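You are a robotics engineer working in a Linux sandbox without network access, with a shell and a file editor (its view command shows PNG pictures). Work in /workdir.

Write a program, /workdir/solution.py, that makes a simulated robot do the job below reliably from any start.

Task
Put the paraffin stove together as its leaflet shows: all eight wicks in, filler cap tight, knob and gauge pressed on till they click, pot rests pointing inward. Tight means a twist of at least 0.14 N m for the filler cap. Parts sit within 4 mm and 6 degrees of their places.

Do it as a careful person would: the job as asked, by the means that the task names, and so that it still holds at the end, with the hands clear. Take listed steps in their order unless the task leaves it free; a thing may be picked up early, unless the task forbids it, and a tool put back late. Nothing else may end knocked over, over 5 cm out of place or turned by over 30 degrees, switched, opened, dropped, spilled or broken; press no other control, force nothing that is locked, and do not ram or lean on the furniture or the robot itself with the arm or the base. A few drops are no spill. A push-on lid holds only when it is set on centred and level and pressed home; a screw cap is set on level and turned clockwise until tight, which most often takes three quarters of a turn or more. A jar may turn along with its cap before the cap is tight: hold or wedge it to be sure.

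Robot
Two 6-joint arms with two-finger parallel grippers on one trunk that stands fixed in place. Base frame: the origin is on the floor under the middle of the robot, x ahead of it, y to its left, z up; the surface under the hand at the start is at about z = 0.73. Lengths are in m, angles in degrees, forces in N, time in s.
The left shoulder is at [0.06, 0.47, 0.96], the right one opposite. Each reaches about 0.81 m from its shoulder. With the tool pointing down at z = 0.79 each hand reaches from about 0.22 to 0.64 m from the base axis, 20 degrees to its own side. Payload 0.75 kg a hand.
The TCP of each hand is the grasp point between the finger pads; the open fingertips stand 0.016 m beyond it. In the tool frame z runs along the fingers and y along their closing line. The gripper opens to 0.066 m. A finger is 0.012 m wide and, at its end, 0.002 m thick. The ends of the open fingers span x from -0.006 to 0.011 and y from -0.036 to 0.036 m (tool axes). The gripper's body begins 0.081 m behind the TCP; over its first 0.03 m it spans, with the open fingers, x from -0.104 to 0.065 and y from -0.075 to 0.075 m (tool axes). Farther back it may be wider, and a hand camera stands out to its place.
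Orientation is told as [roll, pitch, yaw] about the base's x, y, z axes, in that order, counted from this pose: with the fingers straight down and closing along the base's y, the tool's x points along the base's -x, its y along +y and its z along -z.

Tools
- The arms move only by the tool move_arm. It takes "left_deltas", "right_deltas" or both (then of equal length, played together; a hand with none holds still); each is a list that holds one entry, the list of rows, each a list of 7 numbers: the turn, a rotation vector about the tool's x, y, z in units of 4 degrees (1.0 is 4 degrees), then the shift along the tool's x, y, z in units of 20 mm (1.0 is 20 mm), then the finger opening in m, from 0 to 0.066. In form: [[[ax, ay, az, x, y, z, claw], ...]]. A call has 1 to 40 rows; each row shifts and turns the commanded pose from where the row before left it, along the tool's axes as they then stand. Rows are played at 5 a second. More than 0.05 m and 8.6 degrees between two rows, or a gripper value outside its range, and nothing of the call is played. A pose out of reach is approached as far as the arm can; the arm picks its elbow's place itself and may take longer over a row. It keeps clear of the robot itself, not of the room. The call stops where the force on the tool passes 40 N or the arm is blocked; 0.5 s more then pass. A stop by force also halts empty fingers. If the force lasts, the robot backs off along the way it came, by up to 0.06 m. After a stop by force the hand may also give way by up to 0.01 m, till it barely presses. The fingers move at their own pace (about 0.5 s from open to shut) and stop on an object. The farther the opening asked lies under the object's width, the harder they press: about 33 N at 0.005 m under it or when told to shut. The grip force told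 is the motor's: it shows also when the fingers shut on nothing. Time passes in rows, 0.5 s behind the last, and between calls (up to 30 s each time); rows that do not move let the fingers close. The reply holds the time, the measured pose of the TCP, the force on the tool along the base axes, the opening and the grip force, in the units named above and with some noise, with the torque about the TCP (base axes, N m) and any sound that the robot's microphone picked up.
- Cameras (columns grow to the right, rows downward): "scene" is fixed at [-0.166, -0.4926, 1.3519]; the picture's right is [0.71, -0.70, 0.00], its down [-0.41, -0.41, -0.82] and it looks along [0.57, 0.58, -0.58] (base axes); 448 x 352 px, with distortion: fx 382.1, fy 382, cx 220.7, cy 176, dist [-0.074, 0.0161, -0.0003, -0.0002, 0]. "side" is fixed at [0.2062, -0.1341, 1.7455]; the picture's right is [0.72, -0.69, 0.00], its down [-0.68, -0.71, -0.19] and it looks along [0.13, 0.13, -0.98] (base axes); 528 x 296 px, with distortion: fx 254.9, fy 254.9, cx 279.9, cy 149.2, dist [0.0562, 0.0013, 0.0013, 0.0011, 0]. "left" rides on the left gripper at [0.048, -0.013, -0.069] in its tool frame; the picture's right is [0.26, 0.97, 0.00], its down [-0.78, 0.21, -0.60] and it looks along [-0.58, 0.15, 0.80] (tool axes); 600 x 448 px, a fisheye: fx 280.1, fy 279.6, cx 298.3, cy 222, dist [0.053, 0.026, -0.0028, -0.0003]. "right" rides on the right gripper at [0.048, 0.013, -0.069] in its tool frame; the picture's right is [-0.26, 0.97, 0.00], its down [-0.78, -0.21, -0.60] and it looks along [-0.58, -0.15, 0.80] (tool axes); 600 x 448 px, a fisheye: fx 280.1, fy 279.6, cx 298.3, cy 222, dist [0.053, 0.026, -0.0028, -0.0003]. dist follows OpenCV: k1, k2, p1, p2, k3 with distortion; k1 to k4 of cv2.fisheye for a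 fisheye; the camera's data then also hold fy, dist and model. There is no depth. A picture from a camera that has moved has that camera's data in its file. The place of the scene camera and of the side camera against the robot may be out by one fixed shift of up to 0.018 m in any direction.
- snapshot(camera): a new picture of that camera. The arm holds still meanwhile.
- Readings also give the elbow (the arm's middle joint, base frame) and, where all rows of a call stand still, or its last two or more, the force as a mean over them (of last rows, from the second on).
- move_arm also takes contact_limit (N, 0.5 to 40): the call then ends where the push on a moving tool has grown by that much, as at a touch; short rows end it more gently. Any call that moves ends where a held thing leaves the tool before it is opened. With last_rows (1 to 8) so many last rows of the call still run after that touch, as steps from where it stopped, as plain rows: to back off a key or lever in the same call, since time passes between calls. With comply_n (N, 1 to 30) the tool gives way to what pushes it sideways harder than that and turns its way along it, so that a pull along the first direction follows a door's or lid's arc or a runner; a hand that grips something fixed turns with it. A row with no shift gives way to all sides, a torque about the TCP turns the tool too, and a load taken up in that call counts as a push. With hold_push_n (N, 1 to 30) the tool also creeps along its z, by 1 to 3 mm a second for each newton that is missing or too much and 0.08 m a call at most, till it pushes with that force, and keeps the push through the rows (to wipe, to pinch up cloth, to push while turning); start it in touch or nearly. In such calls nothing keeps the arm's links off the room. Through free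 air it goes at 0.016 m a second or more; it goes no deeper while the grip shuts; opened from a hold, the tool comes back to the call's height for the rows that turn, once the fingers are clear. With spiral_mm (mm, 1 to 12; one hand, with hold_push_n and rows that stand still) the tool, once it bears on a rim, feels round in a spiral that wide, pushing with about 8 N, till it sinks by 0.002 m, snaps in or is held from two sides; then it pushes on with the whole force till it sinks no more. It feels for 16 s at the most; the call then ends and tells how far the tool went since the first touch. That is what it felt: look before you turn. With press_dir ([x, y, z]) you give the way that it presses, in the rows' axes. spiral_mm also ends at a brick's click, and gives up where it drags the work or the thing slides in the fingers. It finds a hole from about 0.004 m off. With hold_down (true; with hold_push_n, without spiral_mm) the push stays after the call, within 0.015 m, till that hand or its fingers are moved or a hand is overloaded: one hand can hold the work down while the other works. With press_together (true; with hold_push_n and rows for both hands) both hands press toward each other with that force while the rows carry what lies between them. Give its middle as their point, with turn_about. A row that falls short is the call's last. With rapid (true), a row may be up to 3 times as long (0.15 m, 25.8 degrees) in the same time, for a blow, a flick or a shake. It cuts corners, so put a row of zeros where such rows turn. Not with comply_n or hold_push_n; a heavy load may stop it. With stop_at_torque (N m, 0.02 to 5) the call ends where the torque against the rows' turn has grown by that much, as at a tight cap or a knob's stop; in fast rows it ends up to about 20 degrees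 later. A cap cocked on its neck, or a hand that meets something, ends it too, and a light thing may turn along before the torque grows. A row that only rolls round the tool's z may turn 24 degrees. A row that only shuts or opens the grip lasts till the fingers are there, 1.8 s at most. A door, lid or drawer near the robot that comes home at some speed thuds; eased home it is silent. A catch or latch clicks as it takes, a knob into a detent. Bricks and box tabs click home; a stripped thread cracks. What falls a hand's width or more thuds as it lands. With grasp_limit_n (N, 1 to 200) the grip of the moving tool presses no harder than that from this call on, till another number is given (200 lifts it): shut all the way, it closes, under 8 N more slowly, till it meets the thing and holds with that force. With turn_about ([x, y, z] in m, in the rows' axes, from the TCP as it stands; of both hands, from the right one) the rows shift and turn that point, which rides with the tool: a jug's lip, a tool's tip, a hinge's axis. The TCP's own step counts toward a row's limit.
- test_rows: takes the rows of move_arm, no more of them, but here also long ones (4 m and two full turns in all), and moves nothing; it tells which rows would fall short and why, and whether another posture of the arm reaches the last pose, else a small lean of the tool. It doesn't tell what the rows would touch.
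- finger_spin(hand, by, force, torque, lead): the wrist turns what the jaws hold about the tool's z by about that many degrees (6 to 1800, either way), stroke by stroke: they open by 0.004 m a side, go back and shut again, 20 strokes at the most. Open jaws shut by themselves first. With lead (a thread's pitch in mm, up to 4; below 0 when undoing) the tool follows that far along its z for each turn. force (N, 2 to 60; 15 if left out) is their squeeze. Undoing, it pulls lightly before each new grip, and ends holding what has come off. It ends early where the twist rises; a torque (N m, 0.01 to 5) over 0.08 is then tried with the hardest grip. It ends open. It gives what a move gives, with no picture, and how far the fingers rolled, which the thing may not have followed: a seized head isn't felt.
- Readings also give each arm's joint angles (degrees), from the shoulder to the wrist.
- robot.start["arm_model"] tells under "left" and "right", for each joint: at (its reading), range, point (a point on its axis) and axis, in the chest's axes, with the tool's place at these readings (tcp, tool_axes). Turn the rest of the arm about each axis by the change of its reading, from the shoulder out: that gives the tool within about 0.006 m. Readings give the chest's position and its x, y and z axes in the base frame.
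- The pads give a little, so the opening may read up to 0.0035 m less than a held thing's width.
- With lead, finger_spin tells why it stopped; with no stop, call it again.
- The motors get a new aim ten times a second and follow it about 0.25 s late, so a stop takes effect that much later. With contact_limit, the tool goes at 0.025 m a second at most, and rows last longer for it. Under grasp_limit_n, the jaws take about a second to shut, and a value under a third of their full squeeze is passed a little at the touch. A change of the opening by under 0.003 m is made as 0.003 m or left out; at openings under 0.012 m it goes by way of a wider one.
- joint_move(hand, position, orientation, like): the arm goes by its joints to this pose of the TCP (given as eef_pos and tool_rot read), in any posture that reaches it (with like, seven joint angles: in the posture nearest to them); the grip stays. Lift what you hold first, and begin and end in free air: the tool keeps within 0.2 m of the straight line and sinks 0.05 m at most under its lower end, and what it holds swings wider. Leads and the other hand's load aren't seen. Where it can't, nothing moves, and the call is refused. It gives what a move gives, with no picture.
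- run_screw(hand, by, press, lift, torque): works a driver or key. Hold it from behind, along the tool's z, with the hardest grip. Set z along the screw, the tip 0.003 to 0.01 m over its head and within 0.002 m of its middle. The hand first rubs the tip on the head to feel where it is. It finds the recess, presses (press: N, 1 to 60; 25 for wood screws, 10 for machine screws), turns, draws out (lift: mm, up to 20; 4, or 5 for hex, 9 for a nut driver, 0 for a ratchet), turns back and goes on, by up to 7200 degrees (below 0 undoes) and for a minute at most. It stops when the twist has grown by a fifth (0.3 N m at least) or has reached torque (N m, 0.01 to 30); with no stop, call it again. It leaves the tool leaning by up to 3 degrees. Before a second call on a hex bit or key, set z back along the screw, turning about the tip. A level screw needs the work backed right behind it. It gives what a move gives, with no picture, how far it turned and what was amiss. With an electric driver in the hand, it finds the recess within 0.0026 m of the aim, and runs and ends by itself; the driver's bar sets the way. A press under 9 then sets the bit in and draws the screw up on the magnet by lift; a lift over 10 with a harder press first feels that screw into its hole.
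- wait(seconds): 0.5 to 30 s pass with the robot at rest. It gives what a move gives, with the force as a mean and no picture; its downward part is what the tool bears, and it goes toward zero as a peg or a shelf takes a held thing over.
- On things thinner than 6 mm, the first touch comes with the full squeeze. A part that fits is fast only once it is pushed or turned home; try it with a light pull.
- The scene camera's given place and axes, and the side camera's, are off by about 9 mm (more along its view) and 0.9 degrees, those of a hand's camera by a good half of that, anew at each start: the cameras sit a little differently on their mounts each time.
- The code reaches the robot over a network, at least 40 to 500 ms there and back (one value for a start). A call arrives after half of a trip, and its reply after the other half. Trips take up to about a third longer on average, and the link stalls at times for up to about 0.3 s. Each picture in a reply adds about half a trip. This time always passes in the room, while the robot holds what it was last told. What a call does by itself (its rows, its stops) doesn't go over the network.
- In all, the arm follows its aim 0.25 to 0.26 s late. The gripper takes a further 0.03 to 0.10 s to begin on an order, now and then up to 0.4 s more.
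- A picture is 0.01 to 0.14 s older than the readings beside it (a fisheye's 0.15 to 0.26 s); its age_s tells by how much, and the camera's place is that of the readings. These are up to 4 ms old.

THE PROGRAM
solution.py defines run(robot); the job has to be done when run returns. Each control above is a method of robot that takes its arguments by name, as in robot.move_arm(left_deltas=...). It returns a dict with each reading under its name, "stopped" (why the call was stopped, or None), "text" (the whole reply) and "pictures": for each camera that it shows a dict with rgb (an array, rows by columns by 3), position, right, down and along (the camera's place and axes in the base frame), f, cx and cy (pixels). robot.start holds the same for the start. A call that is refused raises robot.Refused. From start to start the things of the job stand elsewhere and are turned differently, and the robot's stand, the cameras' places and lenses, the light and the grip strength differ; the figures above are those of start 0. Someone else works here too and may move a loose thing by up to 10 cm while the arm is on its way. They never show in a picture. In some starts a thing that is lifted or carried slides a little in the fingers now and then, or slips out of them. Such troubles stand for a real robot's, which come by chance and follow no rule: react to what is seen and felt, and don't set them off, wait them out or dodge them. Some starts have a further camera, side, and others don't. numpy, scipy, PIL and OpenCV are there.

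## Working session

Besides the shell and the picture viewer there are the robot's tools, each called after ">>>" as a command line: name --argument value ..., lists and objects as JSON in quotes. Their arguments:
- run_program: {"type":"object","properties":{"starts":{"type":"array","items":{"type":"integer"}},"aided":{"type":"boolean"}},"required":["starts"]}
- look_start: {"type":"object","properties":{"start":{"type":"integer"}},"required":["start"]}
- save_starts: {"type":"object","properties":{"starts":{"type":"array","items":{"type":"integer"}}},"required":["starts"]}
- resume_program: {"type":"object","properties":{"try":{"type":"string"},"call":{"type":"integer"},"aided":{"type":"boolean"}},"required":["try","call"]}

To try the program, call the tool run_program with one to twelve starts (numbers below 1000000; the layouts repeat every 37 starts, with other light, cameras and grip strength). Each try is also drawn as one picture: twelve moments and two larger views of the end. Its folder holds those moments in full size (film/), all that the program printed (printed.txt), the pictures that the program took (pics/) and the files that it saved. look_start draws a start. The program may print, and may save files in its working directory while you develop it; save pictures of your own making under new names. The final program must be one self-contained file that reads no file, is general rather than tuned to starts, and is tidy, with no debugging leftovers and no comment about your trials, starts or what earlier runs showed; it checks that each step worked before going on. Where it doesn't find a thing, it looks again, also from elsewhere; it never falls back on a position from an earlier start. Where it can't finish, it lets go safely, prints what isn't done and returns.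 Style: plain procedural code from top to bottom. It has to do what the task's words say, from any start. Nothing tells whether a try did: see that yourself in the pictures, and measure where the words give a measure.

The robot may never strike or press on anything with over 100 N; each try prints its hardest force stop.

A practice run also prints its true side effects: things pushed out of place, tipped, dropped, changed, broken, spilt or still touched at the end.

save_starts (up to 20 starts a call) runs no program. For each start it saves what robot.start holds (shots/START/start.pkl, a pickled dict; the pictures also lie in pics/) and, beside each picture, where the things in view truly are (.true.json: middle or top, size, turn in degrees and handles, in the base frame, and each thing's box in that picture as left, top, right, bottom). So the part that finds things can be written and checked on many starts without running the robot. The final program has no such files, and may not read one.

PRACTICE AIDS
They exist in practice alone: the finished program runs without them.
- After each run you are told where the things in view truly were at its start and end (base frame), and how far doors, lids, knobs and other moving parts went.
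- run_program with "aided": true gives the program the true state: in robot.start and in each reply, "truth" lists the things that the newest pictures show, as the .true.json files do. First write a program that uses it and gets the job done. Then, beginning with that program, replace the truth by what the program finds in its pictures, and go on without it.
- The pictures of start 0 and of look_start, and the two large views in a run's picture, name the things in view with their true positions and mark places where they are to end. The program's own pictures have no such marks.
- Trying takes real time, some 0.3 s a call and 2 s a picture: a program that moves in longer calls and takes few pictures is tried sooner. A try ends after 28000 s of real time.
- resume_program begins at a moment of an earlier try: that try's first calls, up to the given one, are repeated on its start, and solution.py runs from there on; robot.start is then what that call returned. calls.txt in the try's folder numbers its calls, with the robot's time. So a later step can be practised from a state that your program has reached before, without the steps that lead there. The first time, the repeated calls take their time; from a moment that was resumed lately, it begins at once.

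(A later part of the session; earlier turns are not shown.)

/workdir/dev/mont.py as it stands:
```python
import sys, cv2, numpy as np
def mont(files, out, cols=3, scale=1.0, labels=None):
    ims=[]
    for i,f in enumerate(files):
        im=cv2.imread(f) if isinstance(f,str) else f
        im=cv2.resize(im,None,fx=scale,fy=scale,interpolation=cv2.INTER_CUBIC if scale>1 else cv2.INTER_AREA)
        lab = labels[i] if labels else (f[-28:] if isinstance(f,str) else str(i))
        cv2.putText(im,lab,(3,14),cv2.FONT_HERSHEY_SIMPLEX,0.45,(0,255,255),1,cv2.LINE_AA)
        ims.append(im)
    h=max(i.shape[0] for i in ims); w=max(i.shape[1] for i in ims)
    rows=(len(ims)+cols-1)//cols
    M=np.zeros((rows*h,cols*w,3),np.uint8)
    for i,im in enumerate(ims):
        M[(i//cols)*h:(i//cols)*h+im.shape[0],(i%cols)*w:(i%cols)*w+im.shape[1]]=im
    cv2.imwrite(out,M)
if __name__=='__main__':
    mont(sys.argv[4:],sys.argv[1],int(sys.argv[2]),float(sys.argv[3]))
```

>>> run_program --starts '[0,1,2,3,4,5,6,7,8,9,10,11]' --aided true

```text
start 0: the program ran to its end; ended at 92 s after 57 calls; force stops 0; side effects: none; picture: runs/011_start0/film.png
truly, at the start (base frame, m): stove tank middle [0.543, -0.045, 0.78], turned -81.0 degrees; stove wick middle [0.316, -0.146, 0.767], turned -22.0 degrees; stove wick middle [0.349, -0.16, 0.767], turned -22.0 degrees; stove wick middle [0.302, -0.179, 0.767], turned -22.0 degrees; stove wick middle [0.335, -0.193, 0.767], turned -22.0 degrees; stove wick middle [0.288, -0.212, 0.767], turned -22.0 degrees; stove wick middle [0.322, -0.226, 0.767], turned -22.0 degrees; stove wick middle [0.275, -0.246, 0.767], turned -22.0 degrees; stove wick middle [0.308, -0.259, 0.767], turned -22.0 degrees; inner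 sleeve middle [0.288, 0.235, 0.767], turned -102.0 degrees; outer sleeve middle [0.408, 0.17, 0.764], turned 109.0 degrees; heat shield middle [0.574, 0.218, 0.774], turned -134.0 degrees; flame spreader middle [0.288, 0.158, 0.743], turned -2.0 degrees; pot rest middle [0.498, -0.266, 0.819], turned -75.0 degrees; pot rest middle [0.539, -0.255, 0.819], turned -75.0 degrees; pot rest middle [0.579, -0.243, 0.819], turned -75.0 degrees
truly, at the end (base frame, m): stove tank middle [0.543, -0.045, 0.78], turned -81.0 degrees; stove wick middle [0.316, -0.146, 0.767], turned -22.0 degrees; stove wick middle [0.349, -0.16, 0.767], turned -22.0 degrees; stove wick middle [0.302, -0.179, 0.767], turned -22.0 degrees; stove wick middle [0.335, -0.193, 0.767], turned -22.0 degrees; stove wick middle [0.288, -0.212, 0.767], turned -22.0 degrees; stove wick middle [0.322, -0.226, 0.767], turned -22.0 degrees; stove wick middle [0.275, -0.246, 0.767], turned -22.0 degrees; stove wick middle [0.308, -0.259, 0.767], turned -22.0 degrees; inner sleeve middle [0.288, 0.235, 0.767], turned -102.0 degrees; outer sleeve middle [0.408, 0.17, 0.764], turned 109.0 degrees; heat shield middle [0.574, 0.218, 0.774], turned -134.0 degrees; flame spreader middle [0.288, 0.158, 0.743], turned -2.0 degrees; pot rest middle [0.498, -0.266, 0.819], turned -75.0 degrees; pot rest middle [0.539, -0.255, 0.819], turned -75.0 degrees; pot rest middle [0.579, -0.243, 0.819], turned -75.0 degrees

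start 1: the program ran to its end; ended at 87 s after 57 calls; force stops 0; side effects: none; picture: runs/011_start1/film.png
truly, at the start (base frame, m): stove tank middle [0.593, 0.03, 0.78], turned -75.0 degrees; stove wick middle [0.369, -0.152, 0.767], turned 18.0 degrees; stove wick middle [0.403, -0.141, 0.767], turned 18.0 degrees; stove wick middle [0.381, -0.186, 0.767], turned 18.0 degrees; stove wick middle [0.415, -0.175, 0.767], turned 18.0 degrees; stove wick middle [0.392, -0.221, 0.767], turned 18.0 degrees; stove wick middle [0.426, -0.209, 0.767], turned 18.0 degrees; stove wick middle [0.403, -0.255, 0.767], turned 18.0 degrees; stove wick middle [0.437, -0.243, 0.767], turned 18.0 degrees; inner sleeve middle [0.308, 0.228, 0.767], turned 97.0 degrees; outer sleeve middle [0.403, 0.249, 0.764], turned -97.0 degrees; heat shield middle [0.685, 0.244, 0.774], turned 1.0 degrees; flame spreader middle [0.412, 0.073, 0.743], turned -131.0 degrees; pot rest middle [0.51, -0.175, 0.819], turned -85.0 degrees; pot rest middle [0.552, -0.171, 0.819], turned -85.0 degrees; pot rest middle [0.594, -0.167, 0.819], turned -85.0 degrees
truly, at the end (base frame, m): stove tank middle [0.593, 0.03, 0.78], turned -75.0 degrees; stove wick middle [0.369, -0.152, 0.767], turned 18.0 degrees; stove wick middle [0.403, -0.141, 0.767], turned 18.0 degrees; stove wick middle [0.381, -0.186, 0.767], turned 18.0 degrees; stove wick middle [0.415, -0.175, 0.767], turned 18.0 degrees; stove wick middle [0.392, -0.221, 0.767], turned 18.0 degrees; stove wick middle [0.426, -0.209, 0.767], turned 18.0 degrees; stove wick middle [0.403, -0.255, 0.767], turned 18.0 degrees; stove wick middle [0.437, -0.243, 0.767], turned 18.0 degrees; inner sleeve middle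 [0.308, 0.228, 0.767], turned 97.0 degrees; outer sleeve middle [0.403, 0.249, 0.764], turned -97.0 degrees; heat shield middle [0.685, 0.244, 0.774], turned 1.0 degrees; flame spreader middle [0.412, 0.073, 0.743], turned -131.0 degrees; pot rest middle [0.51, -0.175, 0.819], turned -85.0 degrees; pot rest middle [0.552, -0.171, 0.819], turned -85.0 degrees; pot rest middle [0.594, -0.167, 0.819], turned -85.0 degrees

start 2: the program ran to its end; ended at 103 s after 57 calls; force stops 0; side effects: none; picture: runs/011_start2/film.png
truly, at the start (base frame, m): stove tank middle [0.564, 0.057, 0.78], turned 91.0 degrees; stove wick middle [0.356, -0.105, 0.767], turned -1.0 degrees; stove wick middle [0.392, -0.105, 0.767], turned -1.0 degrees; stove wick middle [0.355, -0.141, 0.767], turned -1.0 degrees; stove wick middle [0.391, -0.141, 0.767], turned -1.0 degrees; stove wick middle [0.355, -0.177, 0.767], turned -1.0 degrees; stove wick middle [0.391, -0.177, 0.767], turned -1.0 degrees; stove wick middle [0.354, -0.213, 0.767], turned -1.0 degrees; stove wick middle [0.39, -0.213, 0.767], turned -1.0 degrees; inner sleeve middle [0.389, 0.293, 0.767], turned -1.0 degrees; outer sleeve middle [0.492, 0.262, 0.764], turned 5.0 degrees; heat shield middle [0.64, 0.242, 0.774], turned 5.0 degrees; flame spreader middle [0.387, 0.192, 0.743], turned 132.0 degrees; pot rest middle [0.522, -0.23, 0.819], turned -88.0 degrees; pot rest middle [0.564, -0.229, 0.819], turned -88.0 degrees; pot rest middle [0.606, -0.227, 0.819], turned -88.0 degrees
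truly, at the end (base frame, m): stove tank middle [0.564, 0.057, 0.78], turned 91.0 degrees; stove wick middle [0.356, -0.105, 0.767], turned -1.0 degrees; stove wick middle [0.392, -0.105, 0.767], turned -1.0 degrees; stove wick middle [0.355, -0.141, 0.767], turned -1.0 degrees; stove wick middle [0.391, -0.141, 0.767], turned -1.0 degrees; stove wick middle [0.355, -0.177, 0.767], turned -1.0 degrees; stove wick middle [0.391, -0.177, 0.767], turned -1.0 degrees; stove wick middle [0.354, -0.213, 0.767], turned -1.0 degrees; stove wick middle [0.39, -0.213, 0.767], turned -1.0 degrees; inner sleeve middle [0.389, 0.293, 0.767], turned -1.0 degrees; outer sleeve middle [0.492, 0.262, 0.764], turned 5.0 degrees; heat shield middle [0.64, 0.242, 0.774], turned 5.0 degrees; flame spreader middle [0.387, 0.192, 0.743], turned 132.0 degrees; pot rest middle [0.522, -0.23, 0.819], turned -88.0 degrees; pot rest middle [0.564, -0.229, 0.819], turned -88.0 degrees; pot rest middle [0.606, -0.227, 0.819], turned -88.0 degrees

start 3: the program ran to its end; ended at 94 s after 57 calls; force stops 0; side effects: none; picture: runs/011_start3/film.png
truly, at the start (base frame, m): stove tank middle [0.522, 0.017, 0.78], turned 91.0 degrees; stove wick middle [0.285, -0.081, 0.767], turned 19.0 degrees; stove wick middle [0.319, -0.069, 0.767], turned 19.0 degrees; stove wick middle [0.297, -0.115, 0.767], turned 19.0 degrees; stove wick middle [0.331, -0.103, 0.767], turned 19.0 degrees; stove wick middle [0.309, -0.149, 0.767], turned 19.0 degrees; stove wick middle [0.343, -0.137, 0.767], turned 19.0 degrees; stove wick middle [0.321, -0.183, 0.767], turned 19.0 degrees; stove wick middle [0.355, -0.171, 0.767], turned 19.0 degrees; inner sleeve middle [0.281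, 0.227, 0.767], turned 89.0 degrees; outer sleeve middle [0.43, 0.255, 0.764], turned 0.0 degrees; heat shield middle [0.592, 0.227, 0.774], turned -117.0 degrees; flame spreader middle [0.309, 0.124, 0.743], turned 160.0 degrees; pot rest middle [0.458, -0.223, 0.819], turned -70.0 degrees; pot rest middle [0.497, -0.208, 0.819], turned -70.0 degrees; pot rest middle [0.536, -0.194, 0.819], turned -70.0 degrees
truly, at the end (base frame, m): stove tank middle [0.522, 0.017, 0.78], turned 91.0 degrees; stove wick middle [0.285, -0.081, 0.767], turned 19.0 degrees; stove wick middle [0.319, -0.069, 0.767], turned 19.0 degrees; stove wick middle [0.297, -0.115, 0.767], turned 19.0 degrees; stove wick middle [0.331, -0.103, 0.767], turned 19.0 degrees; stove wick middle [0.309, -0.149, 0.767], turned 19.0 degrees; stove wick middle [0.343, -0.137, 0.767], turned 19.0 degrees; stove wick middle [0.321, -0.183, 0.767], turned 19.0 degrees; stove wick middle [0.355, -0.171, 0.767], turned 19.0 degrees; inner sleeve middle [0.281, 0.227, 0.767], turned 89.0 degrees; outer sleeve middle [0.43, 0.255, 0.764], turned 0.0 degrees; heat shield middle [0.592, 0.227, 0.774], turned -117.0 degrees; flame spreader middle [0.309, 0.124, 0.743], turned 160.0 degrees; pot rest middle [0.458, -0.223, 0.819], turned -70.0 degrees; pot rest middle [0.497, -0.208, 0.819], turned -70.0 degrees; pot rest middle [0.536, -0.194, 0.819], turned -70.0 degrees

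start 4: the program ran to its end; ended at 103 s after 57 calls; force stops 0; side effects: none; picture: runs/011_start4/film.png
truly, at the start (base frame, m): stove tank middle [0.489, -0.016, 0.78], turned -84.0 degrees; stove wick middle [0.295, -0.227, 0.767], turned 35.0 degrees; stove wick middle [0.324, -0.206, 0.767], turned 35.0 degrees; stove wick middle [0.316, -0.256, 0.767], turned 35.0 degrees; stove wick middle [0.345, -0.236, 0.767], turned 35.0 degrees; stove wick middle [0.337, -0.286, 0.767], turned 35.0 degrees; stove wick middle [0.366, -0.265, 0.767], turned 35.0 degrees; stove wick middle [0.357, -0.315, 0.767], turned 35.0 degrees; stove wick middle [0.387, -0.294, 0.767], turned 35.0 degrees; inner sleeve middle [0.283, 0.026, 0.767], turned -106.0 degrees; outer sleeve middle [0.45, 0.235, 0.764], turned 79.0 degrees; heat shield middle [0.592, 0.184, 0.774], turned 81.0 degrees; flame spreader middle [0.286, 0.123, 0.743], turned -177.0 degrees; pot rest middle [0.462, -0.203, 0.819], turned -101.0 degrees; pot rest middle [0.503, -0.21, 0.819], turned -101.0 degrees; pot rest middle [0.545, -0.218, 0.819], turned -101.0 degrees
truly, at the end (base frame, m): stove tank middle [0.489, -0.016, 0.78], turned -84.0 degrees; stove wick middle [0.295, -0.227, 0.767], turned 35.0 degrees; stove wick middle [0.324, -0.206, 0.767], turned 35.0 degrees; stove wick middle [0.316, -0.256, 0.767], turned 35.0 degrees; stove wick middle [0.345, -0.236, 0.767], turned 35.0 degrees; stove wick middle [0.337, -0.286, 0.767], turned 35.0 degrees; stove wick middle [0.366, -0.265, 0.767], turned 35.0 degrees; stove wick middle [0.357, -0.315, 0.767], turned 35.0 degrees; stove wick middle [0.387, -0.294, 0.767], turned 35.0 degrees; inner sleeve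 middle [0.283, 0.026, 0.767], turned -106.0 degrees; outer sleeve middle [0.45, 0.235, 0.764], turned 79.0 degrees; heat shield middle [0.592, 0.184, 0.774], turned 81.0 degrees; flame spreader middle [0.286, 0.123, 0.743], turned -177.0 degrees; pot rest middle [0.462, -0.203, 0.819], turned -101.0 degrees; pot rest middle [0.503, -0.21, 0.819], turned -101.0 degrees; pot rest middle [0.545, -0.218, 0.819], turned -101.0 degrees

start 5: the program ran to its end; ended at 92 s after 57 calls; force stops 0; side effects: none; picture: runs/011_start5/film.png
truly, at the start (base frame, m): stove tank middle [0.557, 0.057, 0.78], turned 93.0 degrees; stove wick middle [0.347, -0.064, 0.767], turned -14.0 degrees; stove wick middle [0.382, -0.073, 0.767], turned -14.0 degrees; stove wick middle [0.338, -0.099, 0.767], turned -14.0 degrees; stove wick middle [0.373, -0.108, 0.767], turned -14.0 degrees; stove wick middle [0.329, -0.134, 0.767], turned -14.0 degrees; stove wick middle [0.364, -0.143, 0.767], turned -14.0 degrees; stove wick middle [0.321, -0.169, 0.767], turned -14.0 degrees; stove wick middle [0.356, -0.178, 0.767], turned -14.0 degrees; inner sleeve middle [0.383, 0.016, 0.767], turned -31.0 degrees; outer sleeve middle [0.372, 0.243, 0.764], turned 104.0 degrees; heat shield middle [0.604, 0.305, 0.774], turned 75.0 degrees; flame spreader middle [0.268, 0.252, 0.743], turned -82.0 degrees; pot rest middle [0.468, -0.13, 0.819], turned -113.0 degrees; pot rest middle [0.507, -0.147, 0.819], turned -113.0 degrees; pot rest middle [0.545, -0.163, 0.819], turned -113.0 degrees
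truly, at the end (base frame, m): stove tank middle [0.557, 0.057, 0.78], turned 93.0 degrees; stove wick middle [0.347, -0.064, 0.767], turned -14.0 degrees; stove wick middle [0.382, -0.073, 0.767], turned -14.0 degrees; stove wick middle [0.338, -0.099, 0.767], turned -14.0 degrees; stove wick middle [0.373, -0.108, 0.767], turned -14.0 degrees; stove wick middle [0.329, -0.134, 0.767], turned -14.0 degrees; stove wick middle [0.364, -0.143, 0.767], turned -14.0 degrees; stove wick middle [0.321, -0.169, 0.767], turned -14.0 degrees; stove wick middle [0.356, -0.178, 0.767], turned -14.0 degrees; inner sleeve middle [0.383, 0.016, 0.767], turned -31.0 degrees; outer sleeve middle [0.372, 0.243, 0.764], turned 104.0 degrees; heat shield middle [0.604, 0.305, 0.774], turned 75.0 degrees; flame spreader middle [0.268, 0.252, 0.743], turned -82.0 degrees; pot rest middle [0.468, -0.13, 0.819], turned -113.0 degrees; pot rest middle [0.507, -0.147, 0.819], turned -113.0 degrees; pot rest middle [0.545, -0.163, 0.819], turned -113.0 degrees

start 6: the program ran to its end; ended at 87 s after 57 calls; force stops 0; side effects: none; picture: runs/011_start6/film.png
truly, at the start (base frame, m): stove tank middle [0.505, 0.135, 0.78], turned -90.0 degrees; stove wick middle [0.355, -0.033, 0.767], turned -1.0 degrees; stove wick middle [0.391, -0.034, 0.767], turned -1.0 degrees; stove wick middle [0.354, -0.069, 0.767], turned -1.0 degrees; stove wick middle [0.39, -0.07, 0.767], turned -1.0 degrees; stove wick middle [0.353, -0.105, 0.767], turned -1.0 degrees; stove wick middle [0.389, -0.106, 0.767], turned -1.0 degrees; stove wick middle [0.352, -0.141, 0.767], turned -1.0 degrees; stove wick middle [0.388, -0.142, 0.767], turned -1.0 degrees; inner sleeve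 middle [0.287, 0.352, 0.767], turned 173.0 degrees; outer sleeve middle [0.388, 0.308, 0.764], turned 2.0 degrees; heat shield middle [0.573, 0.333, 0.774], turned -108.0 degrees; flame spreader middle [0.325, 0.154, 0.743], turned 104.0 degrees; pot rest middle [0.45, -0.056, 0.819], turned -86.0 degrees; pot rest middle [0.491, -0.053, 0.819], turned -86.0 degrees; pot rest middle [0.533, -0.05, 0.819], turned -86.0 degrees
truly, at the end (base frame, m): stove tank middle [0.505, 0.135, 0.78], turned -90.0 degrees; stove wick middle [0.355, -0.033, 0.767], turned -1.0 degrees; stove wick middle [0.391, -0.034, 0.767], turned -1.0 degrees; stove wick middle [0.354, -0.069, 0.767], turned -1.0 degrees; stove wick middle [0.39, -0.07, 0.767], turned -1.0 degrees; stove wick middle [0.353, -0.105, 0.767], turned -1.0 degrees; stove wick middle [0.389, -0.106, 0.767], turned -1.0 degrees; stove wick middle [0.352, -0.141, 0.767], turned -1.0 degrees; stove wick middle [0.388, -0.142, 0.767], turned -1.0 degrees; inner sleeve middle [0.287, 0.352, 0.767], turned 173.0 degrees; outer sleeve middle [0.388, 0.308, 0.764], turned 2.0 degrees; heat shield middle [0.573, 0.333, 0.774], turned -108.0 degrees; flame spreader middle [0.325, 0.154, 0.743], turned 104.0 degrees; pot rest middle [0.45, -0.056, 0.819], turned -86.0 degrees; pot rest middle [0.491, -0.053, 0.819], turned -86.0 degrees; pot rest middle [0.533, -0.05, 0.819], turned -86.0 degrees

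start 7: the program ran to its end; ended at 109 s after 57 calls; force stops 0; side effects: none; picture: runs/011_start7/film.png
truly, at the start (base frame, m): stove tank middle [0.533, 0.001, 0.78], turned -93.0 degrees; stove wick middle [0.313, -0.135, 0.767], turned 17.0 degrees; stove wick middle [0.347, -0.124, 0.767], turned 17.0 degrees; stove wick middle [0.323, -0.169, 0.767], turned 17.0 degrees; stove wick middle [0.358, -0.159, 0.767], turned 17.0 degrees; stove wick middle [0.334, -0.204, 0.767], turned 17.0 degrees; stove wick middle [0.368, -0.193, 0.767], turned 17.0 degrees; stove wick middle [0.345, -0.238, 0.767], turned 17.0 degrees; stove wick middle [0.379, -0.228, 0.767], turned 17.0 degrees; inner sleeve middle [0.422, 0.161, 0.767], turned 3.0 degrees; outer sleeve middle [0.421, 0.258, 0.764], turned -15.0 degrees; heat shield middle [0.572, 0.196, 0.774], turned -78.0 degrees; flame spreader middle [0.292, 0.203, 0.743], turned -3.0 degrees; pot rest middle [0.504, -0.207, 0.819], turned -90.0 degrees; pot rest middle [0.546, -0.207, 0.819], turned -90.0 degrees; pot rest middle [0.588, -0.207, 0.819], turned -90.0 degrees
truly, at the end (base frame, m): stove tank middle [0.533, 0.001, 0.78], turned -93.0 degrees; stove wick middle [0.313, -0.135, 0.767], turned 17.0 degrees; stove wick middle [0.347, -0.124, 0.767], turned 17.0 degrees; stove wick middle [0.323, -0.169, 0.767], turned 17.0 degrees; stove wick middle [0.358, -0.159, 0.767], turned 17.0 degrees; stove wick middle [0.334, -0.204, 0.767], turned 17.0 degrees; stove wick middle [0.368, -0.193, 0.767], turned 17.0 degrees; stove wick middle [0.345, -0.238, 0.767], turned 17.0 degrees; stove wick middle [0.379, -0.228, 0.767], turned 17.0 degrees; inner sleeve middle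 [0.422, 0.161, 0.767], turned 3.0 degrees; outer sleeve middle [0.421, 0.258, 0.764], turned -15.0 degrees; heat shield middle [0.572, 0.196, 0.774], turned -78.0 degrees; flame spreader middle [0.292, 0.203, 0.743], turned -3.0 degrees; pot rest middle [0.504, -0.207, 0.819], turned -90.0 degrees; pot rest middle [0.546, -0.207, 0.819], turned -90.0 degrees; pot rest middle [0.588, -0.207, 0.819], turned -90.0 degrees

start 8: the program ran to its end; ended at 86 s after 57 calls; force stops 0; side effects: none; picture: runs/011_start8/film.png
truly, at the start (base frame, m): stove tank middle [0.531, 0.029, 0.78], turned -100.0 degrees; stove wick middle [0.313, -0.094, 0.767], turned 5.0 degrees; stove wick middle [0.348, -0.091, 0.767], turned 5.0 degrees; stove wick middle [0.316, -0.13, 0.767], turned 5.0 degrees; stove wick middle [0.352, -0.127, 0.767], turned 5.0 degrees; stove wick middle [0.319, -0.166, 0.767], turned 5.0 degrees; stove wick middle [0.355, -0.163, 0.767], turned 5.0 degrees; stove wick middle [0.322, -0.202, 0.767], turned 5.0 degrees; stove wick middle [0.358, -0.199, 0.767], turned 5.0 degrees; inner sleeve middle [0.298, 0.284, 0.767], turned -7.0 degrees; outer sleeve middle [0.456, 0.226, 0.764], turned 81.0 degrees; heat shield middle [0.6, 0.232, 0.774], turned 0.0 degrees; flame spreader middle [0.346, 0.206, 0.743], turned -1.0 degrees; pot rest middle [0.485, -0.226, 0.819], turned -73.0 degrees; pot rest middle [0.525, -0.214, 0.819], turned -73.0 degrees; pot rest middle [0.566, -0.202, 0.819], turned -73.0 degrees
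truly, at the end (base frame, m): stove tank middle [0.531, 0.029, 0.78], turned -100.0 degrees; stove wick middle [0.313, -0.094, 0.767], turned 5.0 degrees; stove wick middle [0.348, -0.091, 0.767], turned 5.0 degrees; stove wick middle [0.316, -0.13, 0.767], turned 5.0 degrees; stove wick middle [0.352, -0.127, 0.767], turned 5.0 degrees; stove wick middle [0.319, -0.166, 0.767], turned 5.0 degrees; stove wick middle [0.355, -0.163, 0.767], turned 5.0 degrees; stove wick middle [0.322, -0.202, 0.767], turned 5.0 degrees; stove wick middle [0.358, -0.199, 0.767], turned 5.0 degrees; inner sleeve middle [0.298, 0.284, 0.767], turned -7.0 degrees; outer sleeve middle [0.456, 0.226, 0.764], turned 81.0 degrees; heat shield middle [0.6, 0.232, 0.774], turned 0.0 degrees; flame spreader middle [0.346, 0.206, 0.743], turned -1.0 degrees; pot rest middle [0.485, -0.226, 0.819], turned -73.0 degrees; pot rest middle [0.525, -0.214, 0.819], turned -73.0 degrees; pot rest middle [0.566, -0.202, 0.819], turned -73.0 degrees

start 9: the program ran to its end; ended at 85 s after 57 calls; force stops 0; side effects: none; picture: runs/011_start9/film.png
truly, at the start (base frame, m): stove tank middle [0.585, -0.1, 0.78], turned -91.0 degrees; stove wick middle [0.402, -0.149, 0.767], turned 1.0 degrees; stove wick middle [0.438, -0.148, 0.767], turned 1.0 degrees; stove wick middle [0.403, -0.185, 0.767], turned 1.0 degrees; stove wick middle [0.439, -0.184, 0.767], turned 1.0 degrees; stove wick middle [0.403, -0.221, 0.767], turned 1.0 degrees; stove wick middle [0.439, -0.22, 0.767], turned 1.0 degrees; stove wick middle [0.404, -0.257, 0.767], turned 1.0 degrees; stove wick middle [0.44, -0.256, 0.767], turned 1.0 degrees; inner sleeve middle [0.37, 0.174, 0.767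], turned -5.0 degrees; outer sleeve middle [0.481, 0.124, 0.764], turned 69.0 degrees; heat shield middle [0.633, 0.122, 0.774], turned 21.0 degrees; flame spreader middle [0.367, 0.021, 0.743], turned -103.0 degrees; pot rest middle [0.514, -0.279, 0.819], turned -98.0 degrees; pot rest middle [0.556, -0.284, 0.819], turned -98.0 degrees; pot rest middle [0.597, -0.29, 0.819], turned -98.0 degrees
truly, at the end (base frame, m): stove tank middle [0.585, -0.1, 0.78], turned -91.0 degrees; stove wick middle [0.402, -0.149, 0.767], turned 1.0 degrees; stove wick middle [0.438, -0.148, 0.767], turned 1.0 degrees; stove wick middle [0.403, -0.185, 0.767], turned 1.0 degrees; stove wick middle [0.439, -0.184, 0.767], turned 1.0 degrees; stove wick middle [0.403, -0.221, 0.767], turned 1.0 degrees; stove wick middle [0.439, -0.22, 0.767], turned 1.0 degrees; stove wick middle [0.404, -0.257, 0.767], turned 1.0 degrees; stove wick middle [0.44, -0.256, 0.767], turned 1.0 degrees; inner sleeve middle [0.37, 0.174, 0.767], turned -5.0 degrees; outer sleeve middle [0.481, 0.124, 0.764], turned 69.0 degrees; heat shield middle [0.633, 0.122, 0.774], turned 21.0 degrees; flame spreader middle [0.367, 0.021, 0.743], turned -103.0 degrees; pot rest middle [0.514, -0.279, 0.819], turned -98.0 degrees; pot rest middle [0.556, -0.284, 0.819], turned -98.0 degrees; pot rest middle [0.597, -0.29, 0.819], turned -98.0 degrees

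start 10: the program ran to its end; ended at 102 s after 57 calls; force stops 0; side effects: none; picture: runs/011_start10/film.png
truly, at the start (base frame, m): stove tank middle [0.584, 0.047, 0.78], turned -98.0 degrees; stove wick middle [0.408, -0.144, 0.767], turned -18.0 degrees; stove wick middle [0.442, -0.155, 0.767], turned -18.0 degrees; stove wick middle [0.397, -0.178, 0.767], turned -18.0 degrees; stove wick middle [0.431, -0.189, 0.767], turned -18.0 degrees; stove wick middle [0.385, -0.212, 0.767], turned -18.0 degrees; stove wick middle [0.42, -0.223, 0.767], turned -18.0 degrees; stove wick middle [0.374, -0.246, 0.767], turned -18.0 degrees; stove wick middle [0.409, -0.258, 0.767], turned -18.0 degrees; inner sleeve middle [0.331, 0.276, 0.767], turned 136.0 degrees; outer sleeve middle [0.446, 0.244, 0.764], turned -50.0 degrees; heat shield middle [0.635, 0.285, 0.774], turned -167.0 degrees; flame spreader middle [0.331, 0.182, 0.743], turned -7.0 degrees; pot rest middle [0.524, -0.211, 0.819], turned -85.0 degrees; pot rest middle [0.565, -0.207, 0.819], turned -85.0 degrees; pot rest middle [0.607, -0.204, 0.819], turned -85.0 degrees
truly, at the end (base frame, m): stove tank middle [0.584, 0.047, 0.78], turned -98.0 degrees; stove wick middle [0.408, -0.144, 0.767], turned -18.0 degrees; stove wick middle [0.442, -0.155, 0.767], turned -18.0 degrees; stove wick middle [0.397, -0.178, 0.767], turned -18.0 degrees; stove wick middle [0.431, -0.189, 0.767], turned -18.0 degrees; stove wick middle [0.385, -0.212, 0.767], turned -18.0 degrees; stove wick middle [0.42, -0.223, 0.767], turned -18.0 degrees; stove wick middle [0.374, -0.246, 0.767], turned -18.0 degrees; stove wick middle [0.409, -0.258, 0.767], turned -18.0 degrees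; inner sleeve middle [0.331, 0.276, 0.767], turned 136.0 degrees; outer sleeve middle [0.446, 0.244, 0.764], turned -50.0 degrees; heat shield middle [0.635, 0.285, 0.774], turned -167.0 degrees; flame spreader middle [0.331, 0.182, 0.743], turned -7.0 degrees; pot rest middle [0.524, -0.211, 0.819], turned -85.0 degrees; pot rest middle [0.565, -0.207, 0.819], turned -85.0 degrees; pot rest middle [0.607, -0.204, 0.819], turned -85.0 degrees

start 11: the program ran to its end; ended at 93 s after 57 calls; force stops 0; side effects: none; picture: runs/011_start11/film.png
truly, at the start (base frame, m): stove tank middle [0.568, 0.052, 0.78], turned -91.0 degrees; stove wick middle [0.379, -0.057, 0.767], turned 3.0 degrees; stove wick middle [0.415, -0.055, 0.767], turned 3.0 degrees; stove wick middle [0.381, -0.093, 0.767], turned 3.0 degrees; stove wick middle [0.417, -0.091, 0.767], turned 3.0 degrees; stove wick middle [0.382, -0.129, 0.767], turned 3.0 degrees; stove wick middle [0.418, -0.127, 0.767], turned 3.0 degrees; stove wick middle [0.384, -0.165, 0.767], turned 3.0 degrees; stove wick middle [0.42, -0.163, 0.767], turned 3.0 degrees; inner sleeve middle [0.321, 0.31, 0.767], turned 40.0 degrees; outer sleeve middle [0.435, 0.24, 0.764], turned 3.0 degrees; heat shield middle [0.606, 0.274, 0.774], turned -20.0 degrees; flame spreader middle [0.32, 0.17, 0.743], turned 3.0 degrees; pot rest middle [0.479, -0.128, 0.819], turned -94.0 degrees; pot rest middle [0.521, -0.131, 0.819], turned -94.0 degrees; pot rest middle [0.563, -0.133, 0.819], turned -94.0 degrees
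truly, at the end (base frame, m): stove tank middle [0.568, 0.052, 0.78], turned -91.0 degrees; stove wick middle [0.379, -0.057, 0.767], turned 3.0 degrees; stove wick middle [0.415, -0.055, 0.767], turned 3.0 degrees; stove wick middle [0.381, -0.093, 0.767], turned 3.0 degrees; stove wick middle [0.417, -0.091, 0.767], turned 3.0 degrees; stove wick middle [0.382, -0.129, 0.767], turned 3.0 degrees; stove wick middle [0.418, -0.127, 0.767], turned 3.0 degrees; stove wick middle [0.384, -0.165, 0.767], turned 3.0 degrees; stove wick middle [0.42, -0.163, 0.767], turned 3.0 degrees; inner sleeve middle [0.321, 0.31, 0.767], turned 40.0 degrees; outer sleeve middle [0.435, 0.24, 0.764], turned 3.0 degrees; heat shield middle [0.606, 0.274, 0.774], turned -20.0 degrees; flame spreader middle [0.32, 0.17, 0.743], turned 3.0 degrees; pot rest middle [0.479, -0.128, 0.819], turned -94.0 degrees; pot rest middle [0.521, -0.131, 0.819], turned -94.0 degrees; pot rest middle [0.563, -0.133, 0.819], turned -94.0 degrees
```

```bash
cd /workdir; ls runs; du -sh runs; df -h /workdir | tail -1
```

```text
002_start1
004_start0
005_start19
006_start6
007_start17
008_start17
008_start21
008_start24
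008_start28
008_start3
008_start4
009_start17
009_start6
010_start17
010_start6
011_start0
011_start1
011_start10
011_start11
011_start2
011_start3
011_start4
011_start5
011_start6
011_start7
011_start8
011_start9
1.1G	runs
/dev/vda        252G  2.7G   79G   4% /
```

```bash
cd /workdir; cat > /tmp/t.py <<'E'
import sys,pickle; sys.path.insert(0,'/workdir/dev')
from mont import mont
tr,L=pickle.load(open(f'runs/011_start{sys.argv[1]}/survey.pkl','rb'))
L=[v for v in L if v.tag=='survey']
mont([v.rgb[...,::-1].copy() for v in L],'v/a.png',3,1.0,[f'{i} {v.hand}' for i,v in enumerate(L)])
E
python3 /tmp/t.py 5
```

```text
(no output)
```

View /workdir/v/a.png

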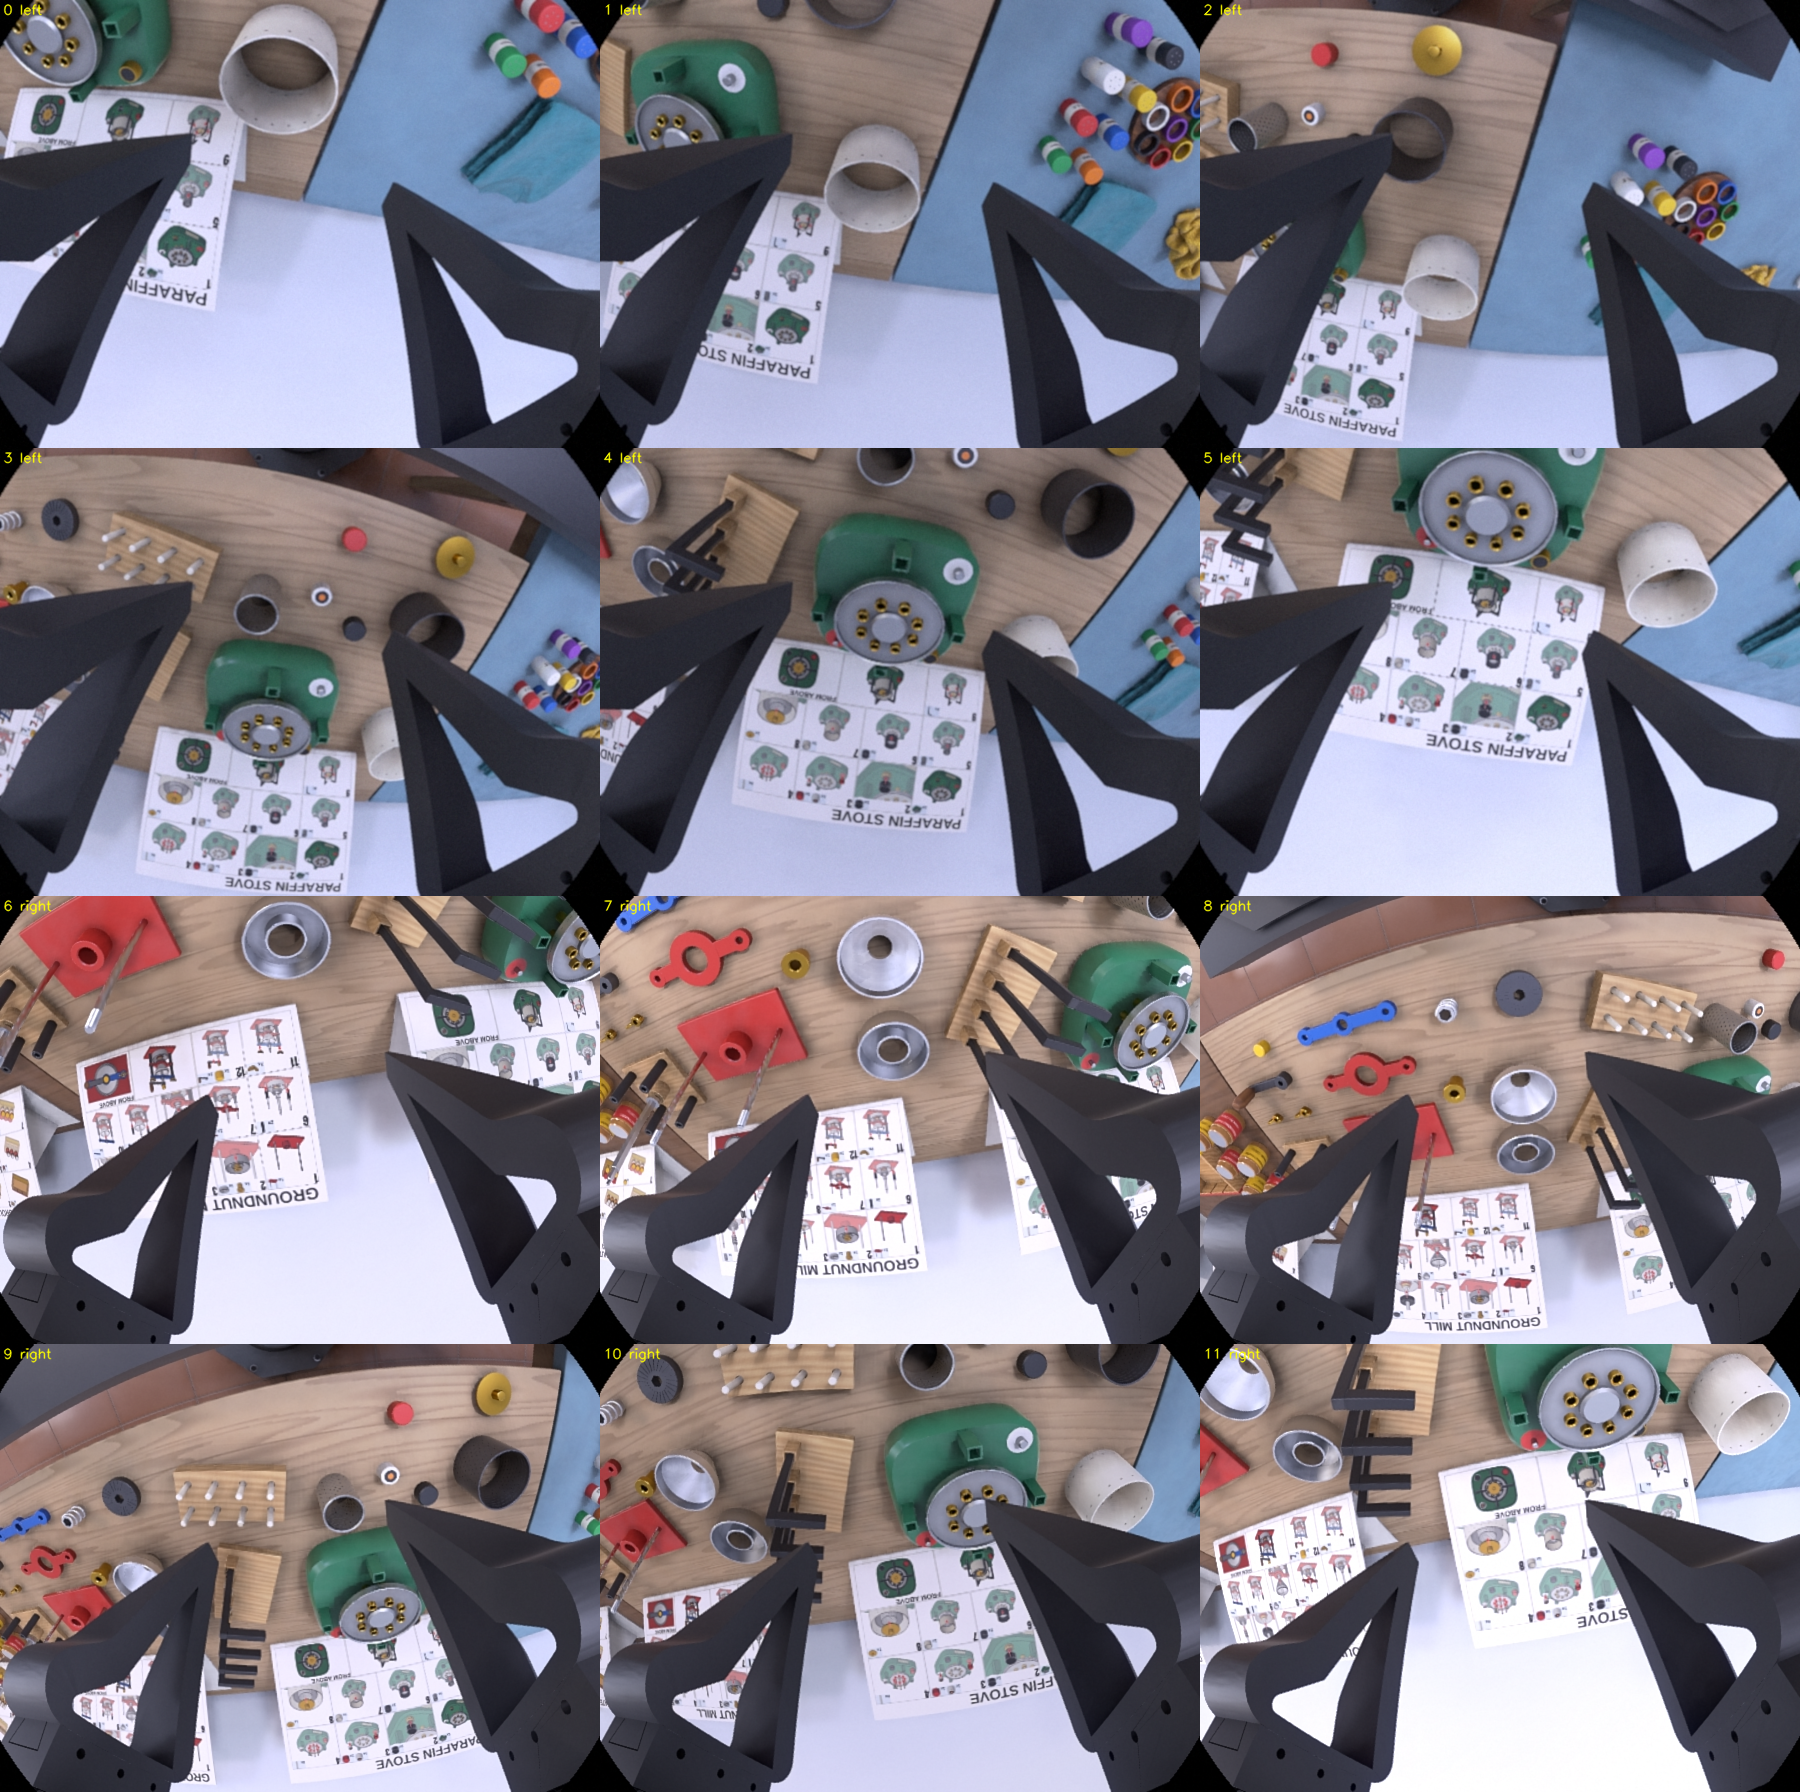

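```bash
cd /workdir; cat > dev/lay.py <<'E'
import json,numpy as np,glob
LAY={}
for s in range(37):
    best=[]
    for f in glob.glob(f'/workdir/shots/{s}/pics/*.true.json'):
        t=json.load(open(f))['things']
        if len(t)>len(best): best=t
    g=lambda n:[t for t in best if t['name']==n]
    R=g('pot rest'); a=np.radians(R[0]['yaw']+180); b=np.array([np.cos(a),np.sin(a)]); P=[np.array(r['centre'][:2])-0.0225*b for r in R]; P.append(2*P[2]-P[1])
    LAY[s]=dict(tank=np.array(g('stove tank')[0]['centre'][:2]),yaw=g('stove tank')[0]['yaw'],rests=np.array(P),bar=np.degrees(a),wicks=np.array([w['centre'][:2] for w in g('stove wick')]),
      **{k:np.array(g(n)[0]['centre'][:2]) for k,n in (('inner','inner sleeve'),('outer','outer sleeve'),('shield','heat shield'),('spreader','flame spreader'))})
if __name__=='__main__':
  L=np.array([.06,.47]); Rr=np.array([.06,-.47]); n=lambda p,s:np.linalg.norm(p-s,axis=-1)
  for s,l in LAY.items():
    p=l['rests'][3]; b=np.array([np.cos(np.radians(l['bar'])),np.sin(np.radians(l['bar']))]); c=np.array([b[1],-b[0]])
    print(s,'tank',l['tank'],'%4d'%l['yaw'],'rest4',p.round(2),'bar %3d'%l['bar'],'dR %.2f..%.2f dL %.2f'%(n(l['rests'][0],Rr),n(p,Rr),n(p,L)),'S60 %.2f F60 %.2f'%(n(p+0.04*b-0.173*b,Rr),n(p-0.173*c,Rr)),'| wick dR %.2f dL %.2f'%(n(l['wicks'],Rr).max(),n(l['wicks'],L).max()),'| shield %.2f'%n(l['shield'],L),'others %.2f'%max(n(l[k],L) for k in ('inner','outer','spreader')))
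E
python3 dev/lay.py
```

```text
0 tank [ 0.543 -0.045]  -81 rest4 [ 0.62 -0.25] bar 105 dR 0.48..0.61 dL 0.92 S60 0.61 F60 0.43 | wick dR 0.42 dL 0.77 | shield 0.57 others 0.46
1 tank [0.593 0.03 ]  -75 rest4 [ 0.64 -0.19] bar  95 dR 0.53..0.64 dL 0.87 S60 0.61 F60 0.49 | wick dR 0.48 dL 0.81 | shield 0.66 others 0.53
2 tank [0.564 0.057]   91 rest4 [ 0.65 -0.25] bar  92 dR 0.51..0.63 dL 0.93 S60 0.60 F60 0.47 | wick dR 0.49 dL 0.76 | shield 0.62 others 0.48
3 tank [0.522 0.017]   91 rest4 [ 0.58 -0.2 ] bar 110 dR 0.46..0.59 dL 0.85 S60 0.59 F60 0.42 | wick dR 0.48 dL 0.71 | shield 0.58 others 0.43
4 tank [ 0.489 -0.016]  -84 rest4 [ 0.58 -0.25] bar  79 dR 0.47..0.57 dL 0.89 S60 0.51 F60 0.44 | wick dR 0.37 dL 0.84 | shield 0.60 others 0.50
5 tank [0.557 0.057]   93 rest4 [ 0.57 -0.2 ] bar  67 dR 0.51..0.58 dL 0.84 S60 0.49 F60 0.49 | wick dR 0.51 dL 0.71 | shield 0.57 others 0.56
6 tank [0.505 0.135]  -90 rest4 [ 0.58 -0.07] bar  94 dR 0.55..0.65 dL 0.75 S60 0.59 F60 0.52 | wick dR 0.55 dL 0.69 | shield 0.53 others 0.41
7 tank [0.533 0.001]  -93 rest4 [ 0.63 -0.23] bar  90 dR 0.50..0.62 dL 0.90 S60 0.58 F60 0.46 | wick dR 0.45 dL 0.77 | shield 0.58 others 0.48
8 tank [0.531 0.029] -100 rest4 [ 0.61 -0.21] bar 107 dR 0.49..0.61 dL 0.88 S60 0.61 F60 0.44 | wick dR 0.48 dL 0.73 | shield 0.59 others 0.47
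9 tank [ 0.585 -0.1  ]  -91 rest4 [ 0.63 -0.32] bar  82 dR 0.48..0.59 dL 0.98 S60 0.56 F60 0.44 | wick dR 0.50 dL 0.82 | shield 0.67 others 0.54
10 tank [0.584 0.047]  -98 rest4 [ 0.65 -0.22] bar  95 dR 0.52..0.64 dL 0.91 S60 0.61 F60 0.48 | wick dR 0.50 dL 0.81 | shield 0.60 others 0.45
11 tank [0.568 0.052]  -91 rest4 [ 0.6  -0.16] bar  86 dR 0.53..0.63 dL 0.83 S60 0.56 F60 0.49 | wick dR 0.55 dL 0.73 | shield 0.58 others 0.44
12 tank [0.511 0.116]  178 rest4 [ 0.61 -0.11] bar  81 dR 0.57..0.66 dL 0.80 S60 0.58 F60 0.54 | wick dR 0.54 dL 0.70 | shield 0.54 others 0.39
13 tank [0.507 0.043]  180 rest4 [ 0.61 -0.19] bar  81 dR 0.52..0.61 dL 0.86 S60 0.55 F60 0.48 | wick dR 0.44 dL 0.77 | shield 0.56 others 0.43
14 tank [0.533 0.116] -100 rest4 [ 0.58 -0.12] bar  84 dR 0.53..0.62 dL 0.79 S60 0.55 F60 0.50 | wick dR 0.54 dL 0.67 | shield 0.54 others 0.41
15 tank [0.605 0.085]  -90 rest4 [ 0.66 -0.11] bar  96 dR 0.59..0.70 dL 0.83 S60 0.66 F60 0.55 | wick dR 0.55 dL 0.79 | shield 0.69 others 0.51
16 tank [0.537 0.   ]  -83 rest4 [ 0.6  -0.22] bar 100 dR 0.47..0.59 dL 0.88 S60 0.57 F60 0.43 | wick dR 0.46 dL 0.72 | shield 0.59 others 0.50
17 tank [0.464 0.076]   87 rest4 [ 0.63 -0.12] bar 105 dR 0.55..0.67 dL 0.82 S60 0.65 F60 0.51 | wick dR 0.52 dL 0.77 | shield 0.58 others 0.36
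18 tank [0.588 0.062]   93 rest4 [ 0.7  -0.17] bar  99 dR 0.59..0.71 dL 0.90 S60 0.69 F60 0.55 | wick dR 0.56 dL 0.73 | shield 0.63 others 0.49
19 tank [0.56  0.213]   80 rest4 [ 0.58 -0.02] bar 104 dR 0.58..0.68 dL 0.71 S60 0.64 F60 0.54 | wick dR 0.59 dL 0.60 | shield 0.52 others 0.44
20 tank [0.541 0.054]   89 rest4 [ 0.63 -0.2 ] bar  83 dR 0.53..0.63 dL 0.88 S60 0.57 F60 0.49 | wick dR 0.51 dL 0.76 | shield 0.53 others 0.42
21 tank [0.51  0.071]  -92 rest4 [ 0.56 -0.17] bar  93 dR 0.47..0.58 dL 0.81 S60 0.53 F60 0.44 | wick dR 0.51 dL 0.72 | shield 0.57 others 0.40
22 tank [0.567 0.157]    0 rest4 [ 0.63 -0.12] bar  76 dR 0.58..0.67 dL 0.82 S60 0.58 F60 0.56 | wick dR 0.55 dL 0.73 | shield 0.52 others 0.44
23 tank [0.561 0.004]  175 rest4 [ 0.58 -0.2 ] bar 108 dR 0.46..0.58 dL 0.85 S60 0.58 F60 0.41 | wick dR 0.50 dL 0.74 | shield 0.59 others 0.45
24 tank [0.513 0.019]  -88 rest4 [ 0.62 -0.2 ] bar  92 dR 0.51..0.62 dL 0.87 S60 0.58 F60 0.47 | wick dR 0.50 dL 0.80 | shield 0.54 others 0.45
25 tank [0.544 0.005]  -93 rest4 [ 0.66 -0.24] bar  90 dR 0.53..0.65 dL 0.93 S60 0.61 F60 0.49 | wick dR 0.42 dL 0.75 | shield 0.56 others 0.51
26 tank [0.556 0.037]  -92 rest4 [ 0.69 -0.19] bar  77 dR 0.59..0.69 dL 0.91 S60 0.62 F60 0.56 | wick dR 0.54 dL 0.69 | shield 0.60 others 0.50
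27 tank [0.583 0.04 ]   73 rest4 [ 0.61 -0.24] bar  68 dR 0.52..0.60 dL 0.90 S60 0.51 F60 0.49 | wick dR 0.49 dL 0.77 | shield 0.60 others 0.54
28 tank [ 0.466 -0.071]  -90 rest4 [ 0.61 -0.3 ] bar  98 dR 0.45..0.58 dL 0.95 S60 0.57 F60 0.41 | wick dR 0.36 dL 0.87 | shield 0.61 others 0.51
29 tank [0.543 0.155]  -97 rest4 [ 0.62 -0.11] bar  97 dR 0.56..0.67 dL 0.81 S60 0.62 F60 0.52 | wick dR 0.53 dL 0.71 | shield 0.56 others 0.40
30 tank [0.578 0.058]  -78 rest4 [ 0.66 -0.17] bar  86 dR 0.56..0.67 dL 0.88 S60 0.61 F60 0.53 | wick dR 0.52 dL 0.74 | shield 0.61 others 0.45
31 tank [0.536 0.097]  -91 rest4 [ 0.64 -0.13] bar  92 dR 0.56..0.67 dL 0.84 S60 0.62 F60 0.53 | wick dR 0.54 dL 0.78 | shield 0.56 others 0.41
32 tank [0.565 0.006]   -6 rest4 [ 0.56 -0.23] bar  77 dR 0.46..0.55 dL 0.86 S60 0.48 F60 0.43 | wick dR 0.46 dL 0.77 | shield 0.58 others 0.52
33 tank [0.618 0.186]   96 rest4 [ 0.63 -0.09] bar  89 dR 0.59..0.69 dL 0.80 S60 0.62 F60 0.56 | wick dR 0.61 dL 0.68 | shield 0.58 others 0.46
34 tank [0.548 0.115]  -72 rest4 [ 0.6  -0.14] bar  84 dR 0.54..0.63 dL 0.82 S60 0.56 F60 0.50 | wick dR 0.55 dL 0.67 | shield 0.62 others 0.45
35 tank [ 0.531 -0.021] -104 rest4 [ 0.58 -0.24] bar 104 dR 0.45..0.57 dL 0.88 S60 0.56 F60 0.40 | wick dR 0.39 dL 0.79 | shield 0.61 others 0.59
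36 tank [0.517 0.1  ]  -77 rest4 [ 0.62 -0.12] bar 108 dR 0.54..0.66 dL 0.81 S60 0.64 F60 0.49 | wick dR 0.50 dL 0.75 | shield 0.51 others 0.39
```

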